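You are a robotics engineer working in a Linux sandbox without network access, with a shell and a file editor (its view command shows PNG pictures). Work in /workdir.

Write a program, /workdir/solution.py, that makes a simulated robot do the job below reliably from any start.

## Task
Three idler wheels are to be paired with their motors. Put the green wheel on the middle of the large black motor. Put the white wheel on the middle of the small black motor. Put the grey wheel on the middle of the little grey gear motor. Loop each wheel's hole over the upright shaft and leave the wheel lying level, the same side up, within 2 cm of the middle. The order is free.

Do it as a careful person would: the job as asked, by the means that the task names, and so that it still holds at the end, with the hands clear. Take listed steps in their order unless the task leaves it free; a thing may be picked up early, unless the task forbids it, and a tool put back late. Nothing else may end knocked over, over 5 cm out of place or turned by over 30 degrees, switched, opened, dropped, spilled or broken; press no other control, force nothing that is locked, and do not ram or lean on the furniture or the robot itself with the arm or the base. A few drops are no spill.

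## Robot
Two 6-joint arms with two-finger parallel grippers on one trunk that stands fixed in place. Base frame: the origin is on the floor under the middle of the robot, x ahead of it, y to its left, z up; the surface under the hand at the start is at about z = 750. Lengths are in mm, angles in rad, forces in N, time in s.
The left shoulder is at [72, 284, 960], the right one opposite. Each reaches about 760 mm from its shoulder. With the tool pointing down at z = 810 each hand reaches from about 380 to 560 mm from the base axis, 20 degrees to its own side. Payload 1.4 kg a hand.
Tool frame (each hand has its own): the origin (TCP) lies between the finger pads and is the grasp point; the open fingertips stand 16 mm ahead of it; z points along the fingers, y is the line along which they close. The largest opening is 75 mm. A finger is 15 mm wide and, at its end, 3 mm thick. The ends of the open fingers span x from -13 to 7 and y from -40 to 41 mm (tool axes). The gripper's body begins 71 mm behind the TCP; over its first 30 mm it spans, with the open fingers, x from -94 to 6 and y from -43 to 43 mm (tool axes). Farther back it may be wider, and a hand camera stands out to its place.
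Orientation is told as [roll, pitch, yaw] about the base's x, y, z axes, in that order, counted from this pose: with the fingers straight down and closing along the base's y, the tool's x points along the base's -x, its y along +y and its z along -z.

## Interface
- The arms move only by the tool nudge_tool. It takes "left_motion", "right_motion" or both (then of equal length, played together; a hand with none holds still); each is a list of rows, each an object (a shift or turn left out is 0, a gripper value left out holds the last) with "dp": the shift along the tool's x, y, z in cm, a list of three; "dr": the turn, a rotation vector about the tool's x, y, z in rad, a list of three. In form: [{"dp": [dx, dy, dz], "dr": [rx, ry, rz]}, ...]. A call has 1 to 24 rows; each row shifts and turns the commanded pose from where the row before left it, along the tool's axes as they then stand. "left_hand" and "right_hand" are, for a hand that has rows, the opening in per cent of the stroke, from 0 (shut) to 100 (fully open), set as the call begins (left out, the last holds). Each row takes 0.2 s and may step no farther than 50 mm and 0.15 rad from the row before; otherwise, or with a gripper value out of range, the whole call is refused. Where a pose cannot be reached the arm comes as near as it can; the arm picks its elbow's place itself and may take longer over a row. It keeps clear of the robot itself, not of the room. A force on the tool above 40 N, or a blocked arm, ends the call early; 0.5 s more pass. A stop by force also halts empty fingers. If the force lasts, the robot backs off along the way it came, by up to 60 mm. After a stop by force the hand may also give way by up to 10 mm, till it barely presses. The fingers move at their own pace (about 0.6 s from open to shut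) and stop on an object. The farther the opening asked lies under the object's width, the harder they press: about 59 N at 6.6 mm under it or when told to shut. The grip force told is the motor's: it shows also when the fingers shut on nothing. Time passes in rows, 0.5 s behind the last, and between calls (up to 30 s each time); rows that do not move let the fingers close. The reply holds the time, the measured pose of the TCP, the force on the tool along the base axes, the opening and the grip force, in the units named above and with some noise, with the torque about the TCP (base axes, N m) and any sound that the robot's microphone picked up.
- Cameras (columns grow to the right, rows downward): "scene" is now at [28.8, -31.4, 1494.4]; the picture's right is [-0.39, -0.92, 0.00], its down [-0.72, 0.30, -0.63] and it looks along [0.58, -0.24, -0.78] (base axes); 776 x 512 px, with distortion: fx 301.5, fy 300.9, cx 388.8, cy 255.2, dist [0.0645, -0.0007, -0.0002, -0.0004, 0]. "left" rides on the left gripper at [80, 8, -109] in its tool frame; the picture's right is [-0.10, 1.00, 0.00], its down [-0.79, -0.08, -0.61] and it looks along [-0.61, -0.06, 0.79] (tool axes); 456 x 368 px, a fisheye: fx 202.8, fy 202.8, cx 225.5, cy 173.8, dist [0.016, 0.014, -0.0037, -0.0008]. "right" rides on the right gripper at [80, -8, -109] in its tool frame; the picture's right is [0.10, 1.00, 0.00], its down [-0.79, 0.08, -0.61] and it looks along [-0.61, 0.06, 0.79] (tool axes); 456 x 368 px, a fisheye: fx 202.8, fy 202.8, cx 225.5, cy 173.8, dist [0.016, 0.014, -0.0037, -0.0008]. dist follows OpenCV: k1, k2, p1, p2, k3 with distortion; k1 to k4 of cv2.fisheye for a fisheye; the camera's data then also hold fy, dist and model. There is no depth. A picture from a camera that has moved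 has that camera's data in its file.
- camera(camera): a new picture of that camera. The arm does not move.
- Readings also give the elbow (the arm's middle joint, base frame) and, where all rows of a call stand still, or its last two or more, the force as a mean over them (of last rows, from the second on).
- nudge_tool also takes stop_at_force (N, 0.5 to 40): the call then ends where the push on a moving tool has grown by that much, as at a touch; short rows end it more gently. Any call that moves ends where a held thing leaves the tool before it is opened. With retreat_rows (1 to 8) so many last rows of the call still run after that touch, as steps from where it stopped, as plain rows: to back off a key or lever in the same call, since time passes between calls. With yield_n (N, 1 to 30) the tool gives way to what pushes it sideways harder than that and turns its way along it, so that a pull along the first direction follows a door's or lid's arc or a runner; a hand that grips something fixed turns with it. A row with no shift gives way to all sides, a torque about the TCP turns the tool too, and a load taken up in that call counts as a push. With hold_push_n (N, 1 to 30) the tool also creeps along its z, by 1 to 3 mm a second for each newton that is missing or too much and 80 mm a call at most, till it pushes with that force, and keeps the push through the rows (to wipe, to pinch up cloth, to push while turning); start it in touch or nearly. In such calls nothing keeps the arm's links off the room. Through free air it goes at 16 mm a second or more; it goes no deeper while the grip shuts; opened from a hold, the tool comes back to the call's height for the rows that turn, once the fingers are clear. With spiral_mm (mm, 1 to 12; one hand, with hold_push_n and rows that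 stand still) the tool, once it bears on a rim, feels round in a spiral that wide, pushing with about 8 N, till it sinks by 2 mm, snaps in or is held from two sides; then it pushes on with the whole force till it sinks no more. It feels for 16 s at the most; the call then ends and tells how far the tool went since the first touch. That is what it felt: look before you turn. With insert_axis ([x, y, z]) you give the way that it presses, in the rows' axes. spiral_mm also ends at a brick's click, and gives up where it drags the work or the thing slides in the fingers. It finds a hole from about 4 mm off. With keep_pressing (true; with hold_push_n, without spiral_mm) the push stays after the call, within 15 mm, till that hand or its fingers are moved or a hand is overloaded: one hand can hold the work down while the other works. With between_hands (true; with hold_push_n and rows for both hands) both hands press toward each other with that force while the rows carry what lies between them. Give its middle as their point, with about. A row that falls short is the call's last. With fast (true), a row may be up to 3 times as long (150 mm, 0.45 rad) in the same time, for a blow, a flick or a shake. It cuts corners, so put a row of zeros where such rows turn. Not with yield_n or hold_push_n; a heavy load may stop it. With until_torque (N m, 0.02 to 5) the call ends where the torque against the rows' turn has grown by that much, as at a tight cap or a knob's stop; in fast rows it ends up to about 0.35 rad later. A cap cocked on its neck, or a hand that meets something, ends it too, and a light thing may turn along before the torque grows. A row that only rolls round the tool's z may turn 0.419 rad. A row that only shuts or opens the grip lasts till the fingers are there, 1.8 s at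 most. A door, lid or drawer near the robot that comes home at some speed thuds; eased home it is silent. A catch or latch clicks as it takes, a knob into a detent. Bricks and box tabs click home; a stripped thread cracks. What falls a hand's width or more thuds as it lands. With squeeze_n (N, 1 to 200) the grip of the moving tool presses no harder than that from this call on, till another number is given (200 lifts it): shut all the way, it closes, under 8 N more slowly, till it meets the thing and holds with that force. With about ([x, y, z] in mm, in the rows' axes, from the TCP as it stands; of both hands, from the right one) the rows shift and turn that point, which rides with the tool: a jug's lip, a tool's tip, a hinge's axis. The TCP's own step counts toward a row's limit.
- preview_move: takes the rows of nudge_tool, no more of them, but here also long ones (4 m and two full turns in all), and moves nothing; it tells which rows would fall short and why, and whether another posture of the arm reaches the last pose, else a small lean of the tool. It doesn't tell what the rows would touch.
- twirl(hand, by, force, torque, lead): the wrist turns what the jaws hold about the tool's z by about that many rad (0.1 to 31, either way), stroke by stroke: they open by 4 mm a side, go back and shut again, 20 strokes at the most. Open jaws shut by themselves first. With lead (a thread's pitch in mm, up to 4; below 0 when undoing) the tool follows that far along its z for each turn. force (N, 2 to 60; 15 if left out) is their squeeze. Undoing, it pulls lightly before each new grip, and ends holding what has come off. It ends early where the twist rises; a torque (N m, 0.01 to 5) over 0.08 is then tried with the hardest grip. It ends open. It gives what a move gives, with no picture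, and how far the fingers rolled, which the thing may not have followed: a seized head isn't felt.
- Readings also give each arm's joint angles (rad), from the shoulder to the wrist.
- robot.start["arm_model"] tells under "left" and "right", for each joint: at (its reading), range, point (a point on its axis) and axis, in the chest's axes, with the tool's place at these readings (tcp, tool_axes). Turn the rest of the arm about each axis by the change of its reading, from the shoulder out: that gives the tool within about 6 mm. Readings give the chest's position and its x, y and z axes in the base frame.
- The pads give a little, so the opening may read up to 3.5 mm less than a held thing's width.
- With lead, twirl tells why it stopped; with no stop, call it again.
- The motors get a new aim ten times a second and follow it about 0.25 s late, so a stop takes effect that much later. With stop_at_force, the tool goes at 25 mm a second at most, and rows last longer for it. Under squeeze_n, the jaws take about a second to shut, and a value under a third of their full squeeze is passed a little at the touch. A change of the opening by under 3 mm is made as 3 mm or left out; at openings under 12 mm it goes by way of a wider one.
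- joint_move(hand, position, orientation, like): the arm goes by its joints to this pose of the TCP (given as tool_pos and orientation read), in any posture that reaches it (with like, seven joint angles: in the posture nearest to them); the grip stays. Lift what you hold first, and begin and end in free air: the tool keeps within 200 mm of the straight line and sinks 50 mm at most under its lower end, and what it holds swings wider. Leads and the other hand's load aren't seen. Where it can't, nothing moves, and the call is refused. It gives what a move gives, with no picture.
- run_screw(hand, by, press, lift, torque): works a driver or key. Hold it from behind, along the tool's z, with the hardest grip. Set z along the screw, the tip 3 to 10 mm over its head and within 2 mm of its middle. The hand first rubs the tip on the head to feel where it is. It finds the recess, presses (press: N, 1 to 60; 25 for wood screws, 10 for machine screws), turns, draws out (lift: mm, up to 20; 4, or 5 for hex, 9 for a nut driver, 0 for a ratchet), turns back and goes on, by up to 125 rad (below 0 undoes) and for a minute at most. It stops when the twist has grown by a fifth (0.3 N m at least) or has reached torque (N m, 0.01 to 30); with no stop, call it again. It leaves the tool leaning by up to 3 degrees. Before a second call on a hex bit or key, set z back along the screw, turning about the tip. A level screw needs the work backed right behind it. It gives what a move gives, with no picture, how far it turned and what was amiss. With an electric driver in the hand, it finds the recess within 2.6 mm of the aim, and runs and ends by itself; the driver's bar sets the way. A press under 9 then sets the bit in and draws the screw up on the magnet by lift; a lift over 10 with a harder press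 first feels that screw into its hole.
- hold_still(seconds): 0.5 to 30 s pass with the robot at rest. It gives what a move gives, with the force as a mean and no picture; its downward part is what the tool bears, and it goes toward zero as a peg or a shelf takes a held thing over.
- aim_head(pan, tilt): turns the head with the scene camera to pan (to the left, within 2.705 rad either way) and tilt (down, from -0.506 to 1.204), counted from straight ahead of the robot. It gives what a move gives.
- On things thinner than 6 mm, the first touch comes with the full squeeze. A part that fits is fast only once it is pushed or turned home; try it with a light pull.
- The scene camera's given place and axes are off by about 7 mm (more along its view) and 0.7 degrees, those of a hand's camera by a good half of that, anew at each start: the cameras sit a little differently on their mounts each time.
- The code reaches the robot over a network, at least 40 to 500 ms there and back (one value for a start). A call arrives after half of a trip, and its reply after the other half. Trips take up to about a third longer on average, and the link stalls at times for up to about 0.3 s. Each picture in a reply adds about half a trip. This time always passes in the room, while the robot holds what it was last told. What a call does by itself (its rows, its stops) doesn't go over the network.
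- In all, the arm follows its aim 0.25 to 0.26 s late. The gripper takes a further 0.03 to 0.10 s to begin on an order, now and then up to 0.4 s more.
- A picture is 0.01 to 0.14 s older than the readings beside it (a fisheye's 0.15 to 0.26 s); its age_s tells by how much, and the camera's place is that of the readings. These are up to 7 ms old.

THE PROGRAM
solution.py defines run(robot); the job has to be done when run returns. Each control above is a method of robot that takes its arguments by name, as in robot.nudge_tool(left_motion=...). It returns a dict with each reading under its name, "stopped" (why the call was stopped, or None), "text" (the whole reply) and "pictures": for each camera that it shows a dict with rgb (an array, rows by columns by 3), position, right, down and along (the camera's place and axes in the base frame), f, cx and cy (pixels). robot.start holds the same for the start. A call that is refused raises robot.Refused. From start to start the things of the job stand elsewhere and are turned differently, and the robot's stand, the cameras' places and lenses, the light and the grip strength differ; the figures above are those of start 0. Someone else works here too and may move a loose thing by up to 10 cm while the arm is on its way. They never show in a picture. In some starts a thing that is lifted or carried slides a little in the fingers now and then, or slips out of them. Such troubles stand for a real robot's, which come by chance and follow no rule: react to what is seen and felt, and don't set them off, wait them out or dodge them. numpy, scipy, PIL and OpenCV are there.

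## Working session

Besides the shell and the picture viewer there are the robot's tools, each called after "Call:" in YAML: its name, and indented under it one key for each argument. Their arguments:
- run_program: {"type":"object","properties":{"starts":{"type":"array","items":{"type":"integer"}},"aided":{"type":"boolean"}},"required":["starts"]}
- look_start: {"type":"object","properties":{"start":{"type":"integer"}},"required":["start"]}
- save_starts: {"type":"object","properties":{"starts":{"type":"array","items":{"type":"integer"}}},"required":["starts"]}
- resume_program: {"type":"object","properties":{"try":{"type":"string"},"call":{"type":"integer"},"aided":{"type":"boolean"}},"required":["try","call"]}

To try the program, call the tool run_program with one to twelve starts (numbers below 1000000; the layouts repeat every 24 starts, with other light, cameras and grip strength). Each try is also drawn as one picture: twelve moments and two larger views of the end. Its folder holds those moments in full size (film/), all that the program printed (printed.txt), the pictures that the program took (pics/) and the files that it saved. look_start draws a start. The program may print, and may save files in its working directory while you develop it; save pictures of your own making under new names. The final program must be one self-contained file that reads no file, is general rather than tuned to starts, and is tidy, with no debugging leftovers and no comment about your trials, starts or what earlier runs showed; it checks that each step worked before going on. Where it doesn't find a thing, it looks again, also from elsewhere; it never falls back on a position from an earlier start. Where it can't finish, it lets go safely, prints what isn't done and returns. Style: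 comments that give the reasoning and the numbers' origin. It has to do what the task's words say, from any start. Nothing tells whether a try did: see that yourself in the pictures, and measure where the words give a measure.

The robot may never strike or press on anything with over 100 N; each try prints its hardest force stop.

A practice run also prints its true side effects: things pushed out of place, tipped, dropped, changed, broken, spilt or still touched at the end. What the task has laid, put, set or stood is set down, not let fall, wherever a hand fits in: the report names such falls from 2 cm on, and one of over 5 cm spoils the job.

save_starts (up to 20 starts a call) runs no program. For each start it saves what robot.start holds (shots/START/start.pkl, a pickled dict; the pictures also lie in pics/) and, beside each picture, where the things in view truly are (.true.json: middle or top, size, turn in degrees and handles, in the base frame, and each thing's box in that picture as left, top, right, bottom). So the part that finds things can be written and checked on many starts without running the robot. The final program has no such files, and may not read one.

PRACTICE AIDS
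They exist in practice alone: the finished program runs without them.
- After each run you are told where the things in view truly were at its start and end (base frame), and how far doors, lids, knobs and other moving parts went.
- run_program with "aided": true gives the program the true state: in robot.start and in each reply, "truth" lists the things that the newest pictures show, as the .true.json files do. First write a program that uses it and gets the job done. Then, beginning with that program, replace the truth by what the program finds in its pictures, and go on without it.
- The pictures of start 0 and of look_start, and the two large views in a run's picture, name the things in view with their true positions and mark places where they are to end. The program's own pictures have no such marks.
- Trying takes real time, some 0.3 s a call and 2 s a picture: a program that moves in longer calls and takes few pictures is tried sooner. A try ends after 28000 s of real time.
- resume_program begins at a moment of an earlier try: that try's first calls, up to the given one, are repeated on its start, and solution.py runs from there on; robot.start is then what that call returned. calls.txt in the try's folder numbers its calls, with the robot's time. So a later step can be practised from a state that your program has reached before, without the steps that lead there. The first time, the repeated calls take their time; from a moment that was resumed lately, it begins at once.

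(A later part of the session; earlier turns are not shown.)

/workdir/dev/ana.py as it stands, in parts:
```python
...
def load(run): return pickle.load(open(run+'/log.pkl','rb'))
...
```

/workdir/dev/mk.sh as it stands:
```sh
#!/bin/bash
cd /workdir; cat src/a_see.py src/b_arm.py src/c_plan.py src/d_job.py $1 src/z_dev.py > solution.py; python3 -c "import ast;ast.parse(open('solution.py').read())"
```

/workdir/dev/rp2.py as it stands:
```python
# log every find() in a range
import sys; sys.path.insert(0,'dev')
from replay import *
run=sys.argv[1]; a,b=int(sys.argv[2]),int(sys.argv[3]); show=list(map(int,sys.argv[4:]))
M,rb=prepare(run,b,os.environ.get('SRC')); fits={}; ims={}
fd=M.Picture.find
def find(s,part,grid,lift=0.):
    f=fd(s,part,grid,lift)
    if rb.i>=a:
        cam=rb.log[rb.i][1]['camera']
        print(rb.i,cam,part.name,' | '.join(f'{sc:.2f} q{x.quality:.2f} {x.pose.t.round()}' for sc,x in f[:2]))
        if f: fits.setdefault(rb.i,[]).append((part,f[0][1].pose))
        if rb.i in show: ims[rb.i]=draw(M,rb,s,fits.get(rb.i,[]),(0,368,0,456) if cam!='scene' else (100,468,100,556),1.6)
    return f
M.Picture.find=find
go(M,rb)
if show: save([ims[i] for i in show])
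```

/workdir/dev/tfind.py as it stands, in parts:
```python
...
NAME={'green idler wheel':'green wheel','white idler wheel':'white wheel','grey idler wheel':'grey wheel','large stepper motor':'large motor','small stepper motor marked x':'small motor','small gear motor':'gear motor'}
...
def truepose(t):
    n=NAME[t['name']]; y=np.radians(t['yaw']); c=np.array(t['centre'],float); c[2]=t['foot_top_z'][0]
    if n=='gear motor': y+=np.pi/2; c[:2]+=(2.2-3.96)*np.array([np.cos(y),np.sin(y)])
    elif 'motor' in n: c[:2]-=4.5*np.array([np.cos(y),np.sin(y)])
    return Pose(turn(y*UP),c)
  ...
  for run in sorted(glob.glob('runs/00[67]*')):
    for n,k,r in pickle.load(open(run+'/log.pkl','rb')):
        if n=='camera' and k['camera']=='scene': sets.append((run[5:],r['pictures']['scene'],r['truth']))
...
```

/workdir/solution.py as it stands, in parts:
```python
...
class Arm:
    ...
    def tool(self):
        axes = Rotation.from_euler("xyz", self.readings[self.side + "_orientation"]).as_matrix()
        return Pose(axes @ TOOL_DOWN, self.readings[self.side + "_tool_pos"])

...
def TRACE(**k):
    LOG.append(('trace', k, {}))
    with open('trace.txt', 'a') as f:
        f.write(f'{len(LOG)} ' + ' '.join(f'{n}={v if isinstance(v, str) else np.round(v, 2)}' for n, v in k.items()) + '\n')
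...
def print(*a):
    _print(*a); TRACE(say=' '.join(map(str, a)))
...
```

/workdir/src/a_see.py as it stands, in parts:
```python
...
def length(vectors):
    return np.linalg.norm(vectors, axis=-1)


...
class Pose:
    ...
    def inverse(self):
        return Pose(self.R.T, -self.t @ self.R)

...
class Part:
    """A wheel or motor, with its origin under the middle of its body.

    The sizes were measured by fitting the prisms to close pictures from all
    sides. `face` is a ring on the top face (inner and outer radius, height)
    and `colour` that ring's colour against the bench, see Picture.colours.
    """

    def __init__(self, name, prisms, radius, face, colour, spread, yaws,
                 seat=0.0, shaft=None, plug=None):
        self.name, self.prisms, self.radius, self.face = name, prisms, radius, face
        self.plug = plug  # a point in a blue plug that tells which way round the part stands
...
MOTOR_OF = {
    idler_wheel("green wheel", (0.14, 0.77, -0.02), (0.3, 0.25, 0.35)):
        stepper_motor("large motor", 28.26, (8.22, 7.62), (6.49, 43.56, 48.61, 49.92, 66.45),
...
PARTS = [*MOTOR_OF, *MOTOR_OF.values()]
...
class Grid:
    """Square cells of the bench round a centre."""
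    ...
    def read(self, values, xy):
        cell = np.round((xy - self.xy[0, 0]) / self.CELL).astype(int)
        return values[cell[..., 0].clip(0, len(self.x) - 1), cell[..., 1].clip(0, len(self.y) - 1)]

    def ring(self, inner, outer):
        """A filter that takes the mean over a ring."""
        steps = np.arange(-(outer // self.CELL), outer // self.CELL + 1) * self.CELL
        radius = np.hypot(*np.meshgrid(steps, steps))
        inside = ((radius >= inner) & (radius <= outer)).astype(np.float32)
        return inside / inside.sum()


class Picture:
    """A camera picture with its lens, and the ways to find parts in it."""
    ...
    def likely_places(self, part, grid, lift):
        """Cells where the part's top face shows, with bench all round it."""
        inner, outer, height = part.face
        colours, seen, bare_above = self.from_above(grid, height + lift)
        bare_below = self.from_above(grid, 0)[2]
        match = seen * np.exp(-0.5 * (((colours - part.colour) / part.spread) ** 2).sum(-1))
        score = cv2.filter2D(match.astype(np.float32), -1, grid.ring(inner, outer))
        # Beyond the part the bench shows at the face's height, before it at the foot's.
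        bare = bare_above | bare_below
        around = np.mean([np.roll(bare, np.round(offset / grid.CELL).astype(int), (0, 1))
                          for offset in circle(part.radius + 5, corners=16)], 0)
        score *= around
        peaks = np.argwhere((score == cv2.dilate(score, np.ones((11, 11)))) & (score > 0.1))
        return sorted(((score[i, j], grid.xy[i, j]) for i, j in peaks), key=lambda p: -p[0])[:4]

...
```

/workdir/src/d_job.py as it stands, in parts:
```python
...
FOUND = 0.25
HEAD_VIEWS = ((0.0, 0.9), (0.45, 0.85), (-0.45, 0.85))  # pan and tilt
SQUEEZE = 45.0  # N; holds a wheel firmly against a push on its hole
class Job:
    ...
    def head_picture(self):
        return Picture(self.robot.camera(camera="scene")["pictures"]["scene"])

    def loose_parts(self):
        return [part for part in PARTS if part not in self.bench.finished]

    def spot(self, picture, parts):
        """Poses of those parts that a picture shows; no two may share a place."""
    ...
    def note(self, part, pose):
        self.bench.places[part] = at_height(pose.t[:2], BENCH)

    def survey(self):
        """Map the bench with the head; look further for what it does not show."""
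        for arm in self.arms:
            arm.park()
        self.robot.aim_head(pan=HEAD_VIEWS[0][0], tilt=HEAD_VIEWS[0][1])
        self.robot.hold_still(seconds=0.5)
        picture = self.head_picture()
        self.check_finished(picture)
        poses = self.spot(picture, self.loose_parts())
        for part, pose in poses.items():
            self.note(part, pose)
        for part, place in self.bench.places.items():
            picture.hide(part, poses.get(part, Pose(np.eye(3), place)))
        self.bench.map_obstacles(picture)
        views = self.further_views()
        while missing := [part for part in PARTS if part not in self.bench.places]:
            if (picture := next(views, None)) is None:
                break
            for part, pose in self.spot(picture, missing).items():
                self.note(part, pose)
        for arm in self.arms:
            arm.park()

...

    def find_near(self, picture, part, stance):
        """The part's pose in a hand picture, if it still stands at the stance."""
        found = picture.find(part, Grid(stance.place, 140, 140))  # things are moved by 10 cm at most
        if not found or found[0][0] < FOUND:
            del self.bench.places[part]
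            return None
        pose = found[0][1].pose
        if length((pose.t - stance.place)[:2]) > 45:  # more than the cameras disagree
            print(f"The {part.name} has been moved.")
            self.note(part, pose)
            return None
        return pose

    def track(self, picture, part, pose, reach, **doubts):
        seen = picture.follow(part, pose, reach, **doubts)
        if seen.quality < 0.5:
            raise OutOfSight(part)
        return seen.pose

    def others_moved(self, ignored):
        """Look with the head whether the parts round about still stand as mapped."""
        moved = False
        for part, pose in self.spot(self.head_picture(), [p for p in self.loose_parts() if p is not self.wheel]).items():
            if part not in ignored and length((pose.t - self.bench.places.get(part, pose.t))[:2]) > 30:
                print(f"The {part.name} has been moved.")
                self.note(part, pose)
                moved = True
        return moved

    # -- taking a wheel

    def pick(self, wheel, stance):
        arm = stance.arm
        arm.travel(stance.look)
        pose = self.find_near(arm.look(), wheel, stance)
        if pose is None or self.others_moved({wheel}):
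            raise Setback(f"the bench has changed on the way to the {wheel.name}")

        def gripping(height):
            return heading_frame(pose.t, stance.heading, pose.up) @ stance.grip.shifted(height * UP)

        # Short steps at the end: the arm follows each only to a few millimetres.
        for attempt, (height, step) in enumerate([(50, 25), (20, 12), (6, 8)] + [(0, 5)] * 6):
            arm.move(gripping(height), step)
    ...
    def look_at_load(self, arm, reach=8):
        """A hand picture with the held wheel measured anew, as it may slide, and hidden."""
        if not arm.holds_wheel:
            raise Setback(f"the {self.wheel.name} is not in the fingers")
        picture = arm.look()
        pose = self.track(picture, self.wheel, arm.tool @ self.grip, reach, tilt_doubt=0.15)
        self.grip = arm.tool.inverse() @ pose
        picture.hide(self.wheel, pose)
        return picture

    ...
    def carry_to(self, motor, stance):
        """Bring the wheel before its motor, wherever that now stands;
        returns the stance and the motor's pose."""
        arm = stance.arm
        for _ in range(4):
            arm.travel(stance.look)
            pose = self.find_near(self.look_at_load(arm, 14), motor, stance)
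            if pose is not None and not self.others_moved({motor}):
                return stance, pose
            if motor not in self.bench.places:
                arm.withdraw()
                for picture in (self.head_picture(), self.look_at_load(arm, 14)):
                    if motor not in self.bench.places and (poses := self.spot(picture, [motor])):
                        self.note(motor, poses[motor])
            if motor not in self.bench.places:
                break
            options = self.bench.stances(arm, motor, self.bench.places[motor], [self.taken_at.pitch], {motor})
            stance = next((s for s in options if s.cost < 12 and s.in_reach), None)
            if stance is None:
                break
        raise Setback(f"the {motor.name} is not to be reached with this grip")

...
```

View /workdir/dev/m1.png

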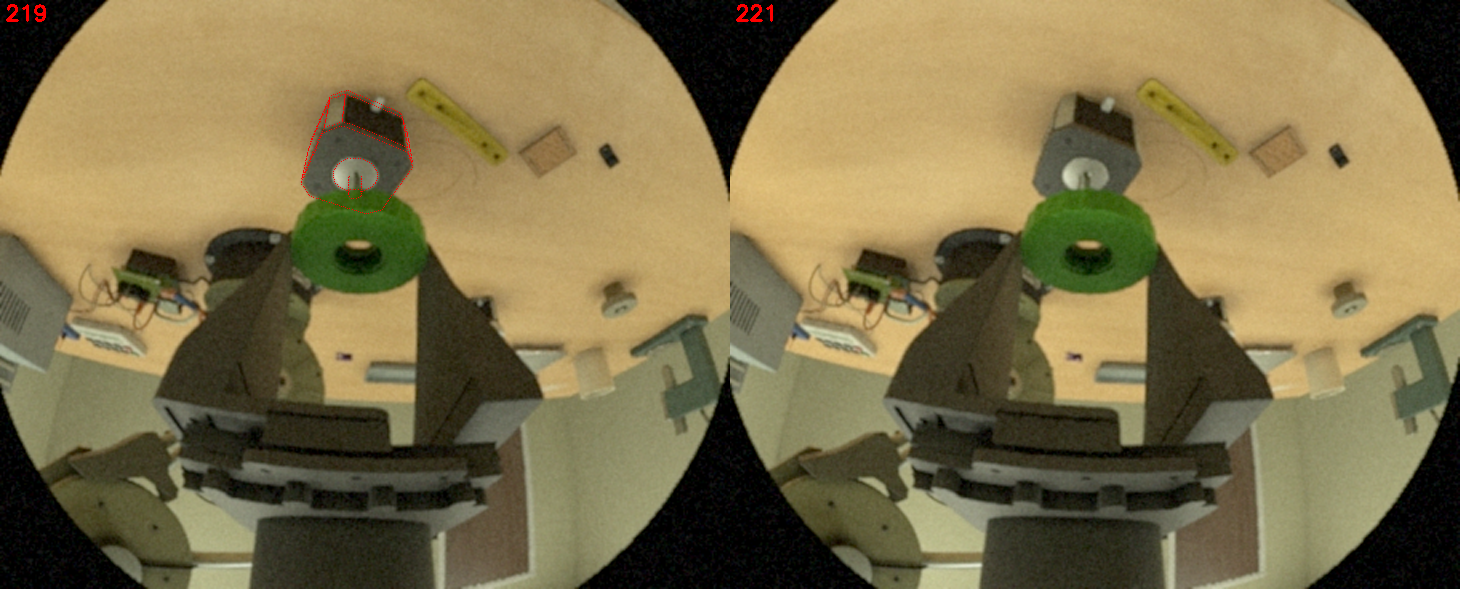

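```bash
cd /workdir && python3 - <<'E'
s=open('src/a_see.py').read()
old=s[s.index("        score = cv2.filter2D(match.astype"):s.index("        peaks = np.argwhere")]
s=s.replace(old,'''
        def share(values, ring):
            """The mean over what is seen of a ring round each cell; that has to be most of it."""
            total, count = (cv2.filter2D(np.float32(v), -1, ring) for v in (values, seen))
            return total / np.maximum(count, 0.7)

        # Beyond the part the bench shows at the face's height, before it at the foot's.
        around = share(seen & (bare_above | bare_below), grid.ring(part.radius + 4, part.radius + 7))
        score = share(match, grid.ring(inner, outer)) * around
''')
open('src/a_see.py','w').write(s)
s=open('src/d_job.py').read()
old=s[s.index("    def find_near(self"):s.index("    def track(self")]
s=s.replace(old,'''    def find_near(self, picture, part, stance):
        """The part's pose in a hand picture, if it still stands at the stance."""
        found = picture.find(part, Grid(stance.place, MOVED, MOVED))
        for score, seen in found:
            # The cameras disagree by less than 45; where the head saw it, half the score will do.
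            if length((seen.pose.t - stance.place)[:2]) < 45 and score > max(FOUND, found[0][0]) / 2:
                return seen.pose
        if found and found[0][0] > FOUND:
            print(f"The {part.name} has been moved.")
            self.note(part, found[0][1].pose)
        else:
            self.bench.failed.append(stance)
            del self.bench.places[part]
        return None

''')
old=s[s.index("    def others_moved(self"):s.index("    # -- taking a wheel")]
s=s.replace(old,'''    def others_moved(self, ignored):
        """Look with the head whether the parts round about still stand as mapped."""
        moved, places = False, self.bench.places
        for part, pose in self.spot(self.head_picture(), [p for p in self.loose_parts() if p in places]).items():
            if part is not ignored and 30 < length((pose.t - places[part])[:2]) < MOVED:
                print(f"The {part.name} has been moved.")
                self.note(part, pose)
                moved = True
        return moved

''')
s=s.replace("self.others_moved({wheel})","self.others_moved(wheel)").replace("self.others_moved({motor})","self.others_moved(motor)")
s=s.replace("HEAD_VIEWS = (","MOVED = 140  # how far off a moved thing may show: 10 cm and the cameras' errors\nHEAD_VIEWS = (")
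s=s.replace('''        self.grip = arm.tool.inverse() @ pose
        picture.hide''','''        self.grip = arm.tool.inverse() @ pose
        TRACE(grip=self.grip.t, up=self.grip.up * 100, gap=arm.gap)
        picture.hide''')
open('src/d_job.py','w').write(s)
E
dev/mk.sh; SRC=solution.py python3 dev/rp2.py runs/014_start26 205 221
cat > dev/tfind3.py <<'E'
import sys; sys.path.insert(0,'dev')
from tfind import *
g=Grid((500,0),340,700)
for run in sys.argv[1:]:
    log=pickle.load(open(run+'/log.pkl','rb')); G={p.name:[] for p in PARTS}; B={p.name:(0,None) for p in PARTS}
    for i,(n,k,r) in list(enumerate(log)):
        if n=='camera' and k['camera']=='scene' and (log[i-1][0]=='hold_still' and not G['green wheel'] or log[i-1][0]=='camera'):
            pic=Picture(r['pictures']['scene']); T={NAME[t['name']]:t for t in r['truth'] if t['name'] in NAME}
            for part in PARTS:
                f=pic.find(part,g); t=T.get(part.name); tp=truepose(t).t if t else np.zeros(3)
                if not G[part.name]: G[part.name].append(max([s for s,x in f if length(x.pose.t-tp)<30]+[0]))
                for s,x in f:
                    if length(x.pose.t[:2]-tp[:2])>=45 and s>B[part.name][0]: B[part.name]=(s,x.pose.t[:2].round(),i)
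    print(run[5:],' '.join(f'{G[n][0]:.2f}/{B[n][0]:.2f}' for n in G),[(n,B[n][1:]) for n in B if B[n][0]>.2])
E
python3 dev/tfind3.py runs/014*
```

```text
Setback: the white wheel is not where it just was.
The white wheel lies on the small motor.
The grey wheel lies on the gear motor.
219 right large motor 0.37 q0.68 [ 372. -279.  749.] | 0.01 q0.28 [ 508. -432.  743.]
220 scene large motor 0.24 q0.73 [ 377. -274.  750.] | 0.04 q0.27 [ 313. -702.  752.]
014_start25 0.89/0.01 0.84/0.05 0.84/0.10 0.54/0.10 0.53/0.10 0.44/0.21 [('gear motor', (array([ 348., -697.]), 12))]
014_start26 0.85/0.00 0.81/0.05 0.85/0.10 0.58/0.13 0.49/0.09 0.70/0.14 []
014_start28 0.84/0.01 0.76/0.08 0.86/0.06 0.52/0.12 0.48/0.14 0.40/0.22 [('gear motor', (array([ 429., -711.]), 82))]
014_start29 0.88/0.01 0.78/0.08 0.82/0.11 0.74/0.12 0.52/0.14 0.46/0.20 []
014_start30 0.84/0.00 0.86/0.33 0.80/0.08 0.50/0.09 0.47/0.11 0.49/0.16 [('white wheel', (array([742., -35.]), 175))]
014_start31 0.92/0.00 0.75/0.23 0.83/0.07 0.54/0.09 0.57/0.10 0.59/0.17 [('white wheel', (array([531., -28.]), 179))]
014_start32 0.80/0.02 0.81/0.40 0.81/0.10 0.66/0.10 0.41/0.12 0.42/0.18 [('white wheel', (array([761.,  34.]), 174))]
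014_start33 0.87/0.00 0.83/0.06 0.90/0.06 0.41/0.10 0.54/0.10 0.66/0.12 []
014_start38 0.83/0.00 0.71/0.25 0.80/0.06 0.49/0.08 0.47/0.08 0.69/0.13 [('white wheel', (array([499.,  48.]), 203))]
014_start51 0.88/0.02 0.80/0.04 0.69/0.16 0.45/0.16 0.49/0.09 0.63/0.25 [('gear motor', (array([ 771., -197.]), 222))]
```

```bash
cd /workdir && python3 - <<'E'
import sys; sys.path.insert(0,'dev')
from ana import *
import glob
for run in sorted(glob.glob('runs/01[124]*')):
    log=load(run); out={}
    for i,(n,k,r) in enumerate(log):
        if n=='camera' and k['camera']!='scene':
            side=k['camera']
        if 'left_tool_pos' in r: last=r
        if n=='camera' and k['camera']!='scene' and 49<last[side+'_finger_gap']<60:
            for t in r.get('truth',[]):
                if 'idler' in t['name'] and 'bore' not in t['name'] and length(np.array(t['centre'])-last[side+'_tool_pos'])<45: out.setdefault(t['name'][:5],[]).append(t['tilt'])
    print(run[5:],{k:(min(v),max(v)) for k,v in out.items()})
E
```

```text
011_start20 {'green': (0, 2), 'grey ': (0, 3), 'white': (0, 1)}
012_start0 {'white': (0, 4), 'grey ': (0, 6), 'green': (0, 3)}
012_start14 {'grey ': (0, 3), 'white': (0, 4), 'green': (0, 2)}
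012_start3 {'white': (0, 1), 'green': (0, 1)}
012_start7 {'white': (0, 2), 'grey ': (0, 2)}
014_start25 {'white': (0, 1), 'green': (0, 1), 'grey ': (0, 6)}
014_start26 {'white': (0, 1), 'grey ': (0, 2), 'green': (0, 2)}
014_start28 {'white': (0, 1), 'green': (0, 2), 'grey ': (0, 11)}
014_start29 {'white': (0, 1), 'green': (0, 4), 'grey ': (0, 2)}
014_start30 {'grey ': (0, 3), 'white': (0, 12), 'green': (0, 2)}
014_start31 {'white': (0, 2), 'grey ': (0, 3), 'green': (0, 2)}
014_start32 {'green': (0, 2), 'white': (0, 15), 'grey ': (0, 3)}
014_start33 {'white': (0, 2), 'grey ': (0, 4), 'green': (0, 1)}
014_start38 {'grey ': (0, 3), 'white': (0, 4), 'green': (0, 3)}
014_start51 {'white': (0, 1), 'green': (0, 0), 'grey ': (0, 1)}
```

Call:
run_program:
  starts: [34,35,36,37,39,40,41,42,43,45,46,47]
  aided: true

```text
start 34: the program ran to its end; ended at 193 s after 173 calls; force stops 0; side effects: none; picture: runs/015_start34/film.png
truly, at the start (base frame, mm): green idler wheel middle [626.0, -183.0, 756.0], turned 142.0 degrees; large stepper motor middle [325.0, -214.0, 775.0], turned -119.0 degrees; white idler wheel middle [383.0, 134.0, 756.0], turned 134.0 degrees; small stepper motor marked x middle [629.0, 80.0, 770.0], turned -137.0 degrees; grey idler wheel middle [538.0, 216.0, 756.0], turned 91.0 degrees; small gear motor middle [703.0, 145.0, 763.0], turned -31.0 degrees; tight bore of the white idler wheel middle [383.0, 134.0, 758.0], slid to 0.0 (shut 0.0, open 5.0); black cable clip middle [384.0, -8.0, 755.0], turned 63.0 degrees; brown prototype board middle [400.0, -66.0, 752.0], turned 59.0 degrees; boom forearm middle [567.0, -508.0, 1056.0], turned to 0.0 degrees (shut 0.0, open 25.0); boom upper link middle [562.0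, -539.0, 987.0], turned to -0.0 degrees (shut 0.0, open 20.0); boom signal wire middle [585.0, -433.0, 980.0]; large stepper motor shaft middle [327.0, -210.0, 809.0], turned to 0.0 degrees (shut 0.0, open 360.0); boom servo wire middle [597.0, -438.0, 966.0]; yellow motor strap middle [398.0, -142.0, 752.0], turned 63.0 degrees; boom video cable middle [631.0, -444.0, 980.0]
truly, at the end (base frame, mm): green idler wheel middle [330.0, -210.0, 807.0], turned 163.0 degrees; large stepper motor middle [325.0, -214.0, 775.0], turned -119.0 degrees; white idler wheel middle [633.0, 84.0, 796.0], turned 140.0 degrees; small stepper motor marked x middle [629.0, 80.0, 770.0], turned -137.0 degrees; grey idler wheel middle [707.0, 146.0, 779.0], turned 101.0 degrees; small gear motor middle [705.0, 145.0, 763.0], turned -31.0 degrees; large stepper motor shaft middle [327.0, -210.0, 809.0], turned to -0.0 degrees (shut 0.0, open 360.0); tight bore of the green idler wheel middle [330.0, -210.0, 809.0], slid to 0.0 (shut 0.0, open 5.0); boom upper link middle [562.0, -539.0, 987.0], turned to -0.0 degrees (shut 0.0, open 20.0); boom forearm middle [567.0, -508.0, 1056.0], turned to 0.0 degrees (shut 0.0, open 25.0); boom signal wire middle [585.0, -433.0, 980.0]; boom servo wire middle [597.0, -438.0, 966.0]; water bottle middle [360.0, -800.0, 854.0], turned 90.0 degrees; boom turntable middle [607.0, -449.0, 852.0], turned to -0.0 degrees (shut 0.0, open 20.0); boom video cable middle [631.0, -444.0, 980.0]; yellow motor strap middle [398.0, -142.0, 752.0], turned 63.0 degrees
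truly, parts that move: tight bore of the white idler wheel slides from 0 (shut) to 5 (open) mm: 0 at the start, 0 to 0 on the way, 0 at the end; boom forearm turns from 0 (shut) to 25 (open) degrees: 0 at the start, 0 to 0 on the way, 0 at the end; boom upper link turns from 0 (shut) to 20 (open) degrees: -0 at the start, -0 to -0 on the way, -0 at the end; large stepper motor shaft turns from 0 (shut) to 360 (open) degrees: 0 at the start, 0 to 0 on the way, -0 at the end; boom turntable turns from 0 (shut) to 20 (open) degrees: -0 at the start, -0 to -0 on the way, -0 at the end; gear motor shaft turns from 0 (shut) to 360 (open) degrees: 0 at the start, 0 to 0 on the way, -0 at the end; tight bore of the grey idler wheel slides from 0 (shut) to 5 (open) mm: 0 at the start, 0 to 0 on the way, 0 at the end; press ram slides from 0 (shut) to 34 (open) mm: 0 at the start, 0 to 0 on the way, 0 at the end
The white wheel lies on the small motor.
The green wheel lies on the large motor.
The grey wheel lies on the gear motor.

start 35: the program ran to its end; ended at 742 s after 424 calls; force stops 12, the hardest at 45 N; side effects: none; picture: runs/015_start35/film.png
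truly, at the start (base frame, mm): green idler wheel middle [609.0, -34.0, 756.0], turned -102.0 degrees; large stepper motor middle [399.0, -129.0, 775.0], turned 53.0 degrees; white idler wheel middle [385.0, 292.0, 756.0], turned 32.0 degrees; small stepper motor marked x middle [691.0, -3.0, 770.0], turned -26.0 degrees; grey idler wheel middle [581.0, 367.0, 756.0], turned -26.0 degrees; small gear motor middle [603.0, 180.0, 763.0], turned -29.0 degrees; large stepper motor shaft middle [396.0, -133.0, 809.0], turned to 0.0 degrees (shut 0.0, open 360.0); yellow motor strap middle [398.0, -53.0, 752.0], turned 63.0 degrees; brown prototype board middle [400.0, 23.0, 752.0], turned 59.0 degrees; tight bore of the white idler wheel middle [385.0, 292.0, 758.0], slid to 0.0 (shut 0.0, open 5.0); black cable clip middle [384.0, 82.0, 755.0], turned 63.0 degrees; gear motor shaft middle [604.0, 182.0, 783.0], turned to 0.0 degrees (shut 0.0, open 360.0); press lever middle [666.0, 430.0, 1031.0], turned to -0.0 degrees (shut 0.0, open 125.0); press ram middle [740.0, 390.0, 903.0], slid to 0.0 (shut 0.0, open 34.0); boom signal wire middle [585.0, -433.0, 980.0]
truly, at the end (base frame, mm): green idler wheel middle [397.0, -131.0, 807.0], turned -149.0 degrees; large stepper motor middle [399.0, -129.0, 775.0], turned 53.0 degrees; white idler wheel middle [385.0, 292.0, 756.0], turned 32.0 degrees; small stepper motor marked x middle [691.0, -3.0, 770.0], turned -26.0 degrees; grey idler wheel middle [581.0, 367.0, 756.0], turned -26.0 degrees; small gear motor middle [603.0, 180.0, 763.0], turned -29.0 degrees; tight bore of the white idler wheel middle [385.0, 292.0, 758.0], slid to 0.0 (shut 0.0, open 5.0); boom upper link middle [562.0, -539.0, 987.0], turned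 to -0.0 degrees (shut 0.0, open 20.0); boom forearm middle [567.0, -508.0, 1056.0], turned to 0.0 degrees (shut 0.0, open 25.0); boom signal wire middle [585.0, -433.0, 980.0]; water bottle middle [360.0, -800.0, 854.0], turned 90.0 degrees; boom servo wire middle [597.0, -438.0, 966.0]; boom turntable middle [607.0, -449.0, 852.0], turned to -0.0 degrees (shut 0.0, open 20.0); large stepper motor shaft middle [396.0, -133.0, 809.0], turned to -0.0 degrees (shut 0.0, open 360.0); tight bore of the green idler wheel middle [397.0, -131.0, 809.0], slid to 0.0 (shut 0.0, open 5.0); boom video cable middle [631.0, -444.0, 980.0]
truly, parts that move: large stepper motor shaft turns from 0 (shut) to 360 (open) degrees: 0 at the start, 0 to 0 on the way, -0 at the end; tight bore of the white idler wheel slides from 0 (shut) to 5 (open) mm: 0 at the start, 0 to 0 on the way, 0 at the end; gear motor shaft turns from 0 (shut) to 360 (open) degrees: 0 at the start, 0 to 0 on the way, 0 at the end; press lever turns from 0 (shut) to 125 (open) degrees: -0 at the start, -0 to -0 on the way, -0 at the end; press ram slides from 0 (shut) to 34 (open) mm: 0 at the start, 0 to 0 on the way, 0 at the end; boom upper link turns from 0 (shut) to 20 (open) degrees: -0 at the start, -0 to -0 on the way, -0 at the end; boom forearm turns from 0 (shut) to 25 (open) degrees: 0 at the start, 0 to 0 on the way, 0 at the end; boom turntable turns from 0 (shut) to 20 (open) degrees: -0 at the start, -0 to -0 on the way, -0 at the end
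s.
The green wheel lies on the large motor.
Setback: the left arm was stopped: stopped in row 3 (left hand): the force on the tool passed its limit at 40 N (the readings are from after the stop); the commanded pose is now the measured one.
Setback: the left arm was stopped: stopped in row 5 (left hand): the force on the tool passed its limit at 42 N (the readings are from after the stop); the commanded pose is now the measured one.
Setback: the left arm was stopped: stopped in row 4 (left hand): the force on the tool passed its limit at 41 N (the readings are from after the stop); the commanded pose is now the measured one.
Setback: the left arm was stopped: stopped in row 5 (left hand): the force on the tool passed its limit at 42 N (the readings are from after the stop); the commanded pose is now the measured one.
Setback: the left arm was stopped: stopped in row 4 (left hand): the force on the tool passed its limit at 40 N (the readings are from after the stop); the commanded pose is now the measured one.
Setback: the left arm was stopped: stopped in row 5 (left hand): the force on the tool passed its limit at 45 N (the readings are from after the stop); the commanded pose is now the measured one.
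Setback: the left arm was stopped: stopped in row 3 (left hand): the force on the tool passed its limit at 41 N (the readings are from after the stop); the commanded pose is now the measured one.
Setback: the left arm was stopped: stopped in row 3 (left hand): the force on the tool passed its limit at 40 N (the readings are from after the stop); the commanded pose is now the measured one.
Setback: the left arm was stopped: stopped in row 5 (left hand): the force on the tool passed its limit at 42 N (the readings are from after the stop); the commanded pose is now the measured one.
Setback: the left arm was stopped: stopped in row 3 (left hand): the force on the tool passed its limit at 40 N (the readings are from after the stop); the commanded pose is now the measured one.
Setback: the left arm was stopped: stopped in row 2 (left hand): the force on the tool passed its limit at 40 N (the readings are from after the stop); the commanded pose is now the measured one.
Setback: the left arm was stopped: stopped in row 5 (left hand): the force on the tool passed its limit at 43 N (the readings are from after the stop); the commanded pose is now the measured one.
Not done: the white wheel is not on the small motor.
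Not done: the grey wheel is not on the gear motor.

start 36: the program ran to its end; ended at 305 s after 311 calls; force stops 0; side effects: none; picture: runs/015_start36/film.png
truly, at the start (base frame, mm): green idler wheel middle [524.0, -244.0, 756.0], turned -161.0 degrees; large stepper motor middle [399.0, -362.0, 775.0], turned -17.0 degrees; white idler wheel middle [368.0, 49.0, 756.0], turned 36.0 degrees; small stepper motor marked x middle [740.0, -133.0, 770.0], turned -64.0 degrees; grey idler wheel middle [472.0, 81.0, 756.0], turned 142.0 degrees; small gear motor middle [589.0, -29.0, 763.0], turned 99.0 degrees; bottle cap middle [360.0, -700.0, 966.0], turned 90.0 degrees; water bottle middle [360.0, -700.0, 854.0], turned 90.0 degrees; tight bore of the white idler wheel middle [368.0, 49.0, 758.0], slid to 0.0 (shut 0.0, open 5.0); black cable clip middle [384.0, -128.0, 755.0], turned 63.0 degrees; large stepper motor shaft middle [395.0, -361.0, 809.0], turned to 0.0 degrees (shut 0.0, open 360.0); brown prototype board middle [400.0, -186.0, 752.0], turned 59.0 degrees; boom upper link middle [562.0, -439.0, 987.0], turned to -0.0 degrees (shut 0.0, open 20.0); boom forearm middle [567.0, -408.0, 1056.0], turned to 0.0 degrees (shut 0.0, open 25.0); yellow motor strap middle [398.0, -262.0, 752.0], turned 63.0 degrees; red link wire middle [617.0, -492.0, 822.0]
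truly, at the end (base frame, mm): green idler wheel middle [395.0, -360.0, 807.0], turned -162.0 degrees; large stepper motor middle [399.0, -362.0, 775.0], turned -17.0 degrees; white idler wheel middle [742.0, -127.0, 796.0], turned -11.0 degrees; small stepper motor marked x middle [740.0, -133.0, 770.0], turned -64.0 degrees; grey idler wheel middle [582.0, -31.0, 779.0], turned 134.0 degrees; small gear motor middle [583.0, -31.0, 763.0], turned 102.0 degrees; large stepper motor shaft middle [395.0, -361.0, 809.0], turned to -0.0 degrees (shut 0.0, open 360.0); tight bore of the green idler wheel middle [395.0, -360.0, 809.0], slid to 0.0 (shut 0.0, open 5.0); water bottle middle [360.0, -700.0, 854.0], turned 90.0 degrees; boom upper link middle [562.0, -439.0, 987.0], turned to -0.0 degrees (shut 0.0, open 20.0); yellow motor strap middle [398.0, -262.0, 752.0], turned 63.0 degrees; boom forearm middle [567.0, -408.0, 1056.0], turned to 0.0 degrees (shut 0.0, open 25.0); boom signal wire middle [585.0, -333.0, 980.0]; brown prototype board middle [400.0, -186.0, 752.0], turned 59.0 degrees; boom servo wire middle [597.0, -338.0, 966.0]; boom turntable middle [607.0, -349.0, 852.0], turned to -0.0 degrees (shut 0.0, open 20.0)
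truly, parts that move: tight bore of the white idler wheel slides from 0 (shut) to 5 (open) mm: 0 at the start, 0 to 0 on the way, 0 at the end; large stepper motor shaft turns from 0 (shut) to 360 (open) degrees: 0 at the start, 0 to 0 on the way, -0 at the end; boom upper link turns from 0 (shut) to 20 (open) degrees: -0 at the start, -0 to -0 on the way, -0 at the end; boom forearm turns from 0 (shut) to 25 (open) degrees: 0 at the start, 0 to 0 on the way, 0 at the end; boom turntable turns from 0 (shut) to 20 (open) degrees: -0 at the start, -0 to -0 on the way, -0 at the end; gear motor shaft turns from 0 (shut) to 360 (open) degrees: 0 at the start, 0 to 0 on the way, 0 at the end; tight bore of the green idler wheel slides from 0 (shut) to 5 (open) mm: 0 at the start, 0 to 0 on the way, 0 at the end; tight bore of the grey idler wheel slides from 0 (shut) to 5 (open) mm: 0 at the start, 0 to 0 on the way, 0 at the end
The green wheel lies on the large motor.
Setback: the grey wheel is not where it just was.
The grey wheel lies on the gear motor.
The white wheel lies on the small motor.

start 37: the program ran to its end; ended at 258 s after 194 calls; force stops 0; side effects: none; picture: runs/015_start37/film.png
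truly, at the start (base frame, mm): green idler wheel middle [428.0, 58.0, 756.0], turned -28.0 degrees; large stepper motor middle [265.0, -149.0, 775.0], turned -177.0 degrees; white idler wheel middle [278.0, 283.0, 756.0], turned 60.0 degrees; small stepper motor marked x middle [594.0, 181.0, 770.0], turned 31.0 degrees; grey idler wheel middle [451.0, 258.0, 756.0], turned 83.0 degrees; small gear motor middle [665.0, 238.0, 763.0], turned -170.0 degrees; boom upper link middle [512.0, -439.0, 987.0], turned to -0.0 degrees (shut 0.0, open 20.0); boom forearm middle [517.0, -408.0, 1056.0], turned to 0.0 degrees (shut 0.0, open 25.0); boom signal wire middle [535.0, -333.0, 980.0]; boom servo wire middle [547.0, -338.0, 966.0]; tight bore of the white idler wheel middle [278.0, 283.0, 758.0], slid to 0.0 (shut 0.0, open 5.0); boom turntable middle [557.0, -349.0, 852.0], turned to -0.0 degrees (shut 0.0, open 20.0); large stepper motor shaft middle [269.0, -149.0, 809.0], turned to 0.0 degrees (shut 0.0, open 360.0); boom video cable middle [581.0, -344.0, 980.0]; black cable clip middle [334.0, 110.0, 755.0], turned 63.0 degrees; black base cable middle [548.0, -435.0, 781.0]
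truly, at the end (base frame, mm): green idler wheel middle [269.0, -148.0, 807.0], turned -99.0 degrees; large stepper motor middle [265.0, -149.0, 775.0], turned -177.0 degrees; white idler wheel middle [590.0, 178.0, 796.0], turned 108.0 degrees; small stepper motor marked x middle [594.0, 181.0, 770.0], turned 31.0 degrees; grey idler wheel middle [667.0, 236.0, 779.0], turned 97.0 degrees; small gear motor middle [666.0, 238.0, 763.0], turned -170.0 degrees; water bottle middle [310.0, -700.0, 854.0], turned 90.0 degrees; boom upper link middle [512.0, -439.0, 987.0], turned to -0.0 degrees (shut 0.0, open 20.0); boom forearm middle [517.0, -408.0, 1056.0], turned to 0.0 degrees (shut 0.0, open 25.0); boom signal wire middle [535.0, -333.0, 980.0]; large stepper motor shaft middle [269.0, -149.0, 809.0], turned to 0.0 degrees (shut 0.0, open 360.0); tight bore of the green idler wheel middle [269.0, -148.0, 809.0], slid to 0.0 (shut 0.0, open 5.0); boom servo wire middle [547.0, -338.0, 966.0]; boom turntable middle [557.0, -349.0, 852.0], turned to -0.0 degrees (shut 0.0, open 20.0); boom video cable middle [581.0, -344.0, 980.0]; red link wire middle [567.0, -492.0, 822.0]
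truly, parts that move: boom upper link turns from 0 (shut) to 20 (open) degrees: -0 at the start, -0 to -0 on the way, -0 at the end; boom forearm turns from 0 (shut) to 25 (open) degrees: 0 at the start, 0 to 0 on the way, 0 at the end; tight bore of the white idler wheel slides from 0 (shut) to 5 (open) mm: 0 at the start, 0 to 0 on the way, 0 at the end; boom turntable turns from 0 (shut) to 20 (open) degrees: -0 at the start, -0 to -0 on the way, -0 at the end; large stepper motor shaft turns from 0 (shut) to 360 (open) degrees: 0 at the start, 0 to 0 on the way, 0 at the end; tight bore of the green idler wheel slides from 0 (shut) to 5 (open) mm: 0 at the start, 0 to 0 on the way, 0 at the end; tight bore of the grey idler wheel slides from 0 (shut) to 5 (open) mm: 0 at the start, 0 to 0 on the way, 0 at the end; shaft of the small stepper motor marked x turns from 0 (shut) to 360 (open) degrees: 0 at the start, 0 to 0 on the way, -0 at the end
Setback: the green wheel is not where it just was.
The green wheel lies on the large motor.
The white wheel lies on the small motor.
The grey wheel lies on the gear motor.

start 39: the program ran to its end; ended at 220 s after 169 calls; force stops 0; side effects: none; picture: runs/015_start39/film.png
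truly, at the start (base frame, mm): green idler wheel middle [553.0, -107.0, 756.0], turned 118.0 degrees; large stepper motor middle [424.0, -255.0, 775.0], turned -44.0 degrees; white idler wheel middle [405.0, 181.0, 756.0], turned 67.0 degrees; small stepper motor marked x middle [689.0, 30.0, 770.0], turned 95.0 degrees; grey idler wheel middle [570.0, 282.0, 756.0], turned 118.0 degrees; small gear motor middle [632.0, 156.0, 763.0], turned -104.0 degrees; tight bore of the white idler wheel middle [405.0, 181.0, 758.0], slid to 0.0 (shut 0.0, open 5.0); boom upper link middle [562.0, -539.0, 987.0], turned to -0.0 degrees (shut 0.0, open 20.0); boom signal wire middle [585.0, -433.0, 980.0]; boom forearm middle [567.0, -508.0, 1056.0], turned to 0.0 degrees (shut 0.0, open 25.0); boom servo wire middle [597.0, -438.0, 966.0]; boom turntable middle [607.0, -449.0, 852.0], turned to -0.0 degrees (shut 0.0, open 20.0); large stepper motor shaft middle [421.0, -252.0, 809.0], turned to 0.0 degrees (shut 0.0, open 360.0); boom video cable middle [631.0, -444.0, 980.0]; black base cable middle [598.0, -535.0, 781.0]; grey motor cable middle [619.0, -546.0, 816.0]
truly, at the end (base frame, mm): green idler wheel middle [423.0, -252.0, 807.0], turned 105.0 degrees; large stepper motor middle [424.0, -255.0, 775.0], turned -43.0 degrees; white idler wheel middle [693.0, 26.0, 796.0], turned 60.0 degrees; small stepper motor marked x middle [689.0, 30.0, 770.0], turned 95.0 degrees; grey idler wheel middle [639.0, 154.0, 779.0], turned 106.0 degrees; small gear motor middle [636.0, 155.0, 763.0], turned -104.0 degrees; large stepper motor shaft middle [421.0, -252.0, 809.0], turned to -0.0 degrees (shut 0.0, open 360.0); tight bore of the green idler wheel middle [423.0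, -252.0, 809.0], slid to 0.0 (shut 0.0, open 5.0); boom upper link middle [562.0, -539.0, 987.0], turned to -0.0 degrees (shut 0.0, open 20.0); boom forearm middle [567.0, -508.0, 1056.0], turned to 0.0 degrees (shut 0.0, open 25.0); boom signal wire middle [585.0, -433.0, 980.0]; boom servo wire middle [597.0, -438.0, 966.0]; water bottle middle [360.0, -800.0, 854.0], turned 90.0 degrees; boom turntable middle [607.0, -449.0, 852.0], turned to -0.0 degrees (shut 0.0, open 20.0); boom video cable middle [631.0, -444.0, 980.0]; yellow motor strap middle [398.0, -154.0, 752.0], turned 63.0 degrees
truly, parts that move: tight bore of the white idler wheel slides from 0 (shut) to 5 (open) mm: 0 at the start, 0 to 0 on the way, 0 at the end; boom upper link turns from 0 (shut) to 20 (open) degrees: -0 at the start, -0 to -0 on the way, -0 at the end; boom forearm turns from 0 (shut) to 25 (open) degrees: 0 at the start, 0 to 0 on the way, 0 at the end; boom turntable turns from 0 (shut) to 20 (open) degrees: -0 at the start, -0 to -0 on the way, -0 at the end; large stepper motor shaft turns from 0 (shut) to 360 (open) degrees: 0 at the start, 0 to 0 on the way, -0 at the end; camera head turns from 0 (shut) to 40 (open) degrees: 0 at the start, 0 to 0 on the way, 0 at the end; gear motor shaft turns from 0 (shut) to 360 (open) degrees: 0 at the start, 0 to 0 on the way, -0 at the end; lens focus ring turns from 0 (shut) to 120 (open) degrees: 0 at the start, 0 to 0 on the way, 0 at the end
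The green wheel lies on the large motor.
The grey wheel lies on the gear motor.
The white wheel lies on the small motor.

start 40: the program ran to its end; ended at 235 s after 199 calls; force stops 0; side effects: none; picture: runs/015_start40/film.png
truly, at the start (base frame, mm): green idler wheel middle [416.0, -204.0, 756.0], turned 3.0 degrees; large stepper motor middle [268.0, -122.0, 775.0], turned 129.0 degrees; white idler wheel middle [309.0, 15.0, 756.0], turned -6.0 degrees; small stepper motor marked x middle [544.0, -180.0, 770.0], turned 121.0 degrees; grey idler wheel middle [403.0, 243.0, 756.0], turned 130.0 degrees; small gear motor middle [645.0, 104.0, 763.0], turned 30.0 degrees; boom upper link middle [512.0, -539.0, 987.0], turned to -0.0 degrees (shut 0.0, open 20.0); tight bore of the grey idler wheel middle [403.0, 243.0, 758.0], slid to 0.0 (shut 0.0, open 5.0); tight bore of the white idler wheel middle [309.0, 15.0, 758.0], slid to 0.0 (shut 0.0, open 5.0); boom forearm middle [517.0, -508.0, 1056.0], turned to 0.0 degrees (shut 0.0, open 25.0); boom signal wire middle [535.0, -433.0, 980.0]; boom servo wire middle [547.0, -438.0, 966.0]; bottle cap middle [310.0, -800.0, 966.0], turned 90.0 degrees; black cable clip middle [334.0, -57.0, 755.0], turned 63.0 degrees; boom turntable middle [557.0, -449.0, 852.0], turned to -0.0 degrees (shut 0.0, open 20.0); water bottle middle [310.0, -800.0, 854.0], turned 90.0 degrees
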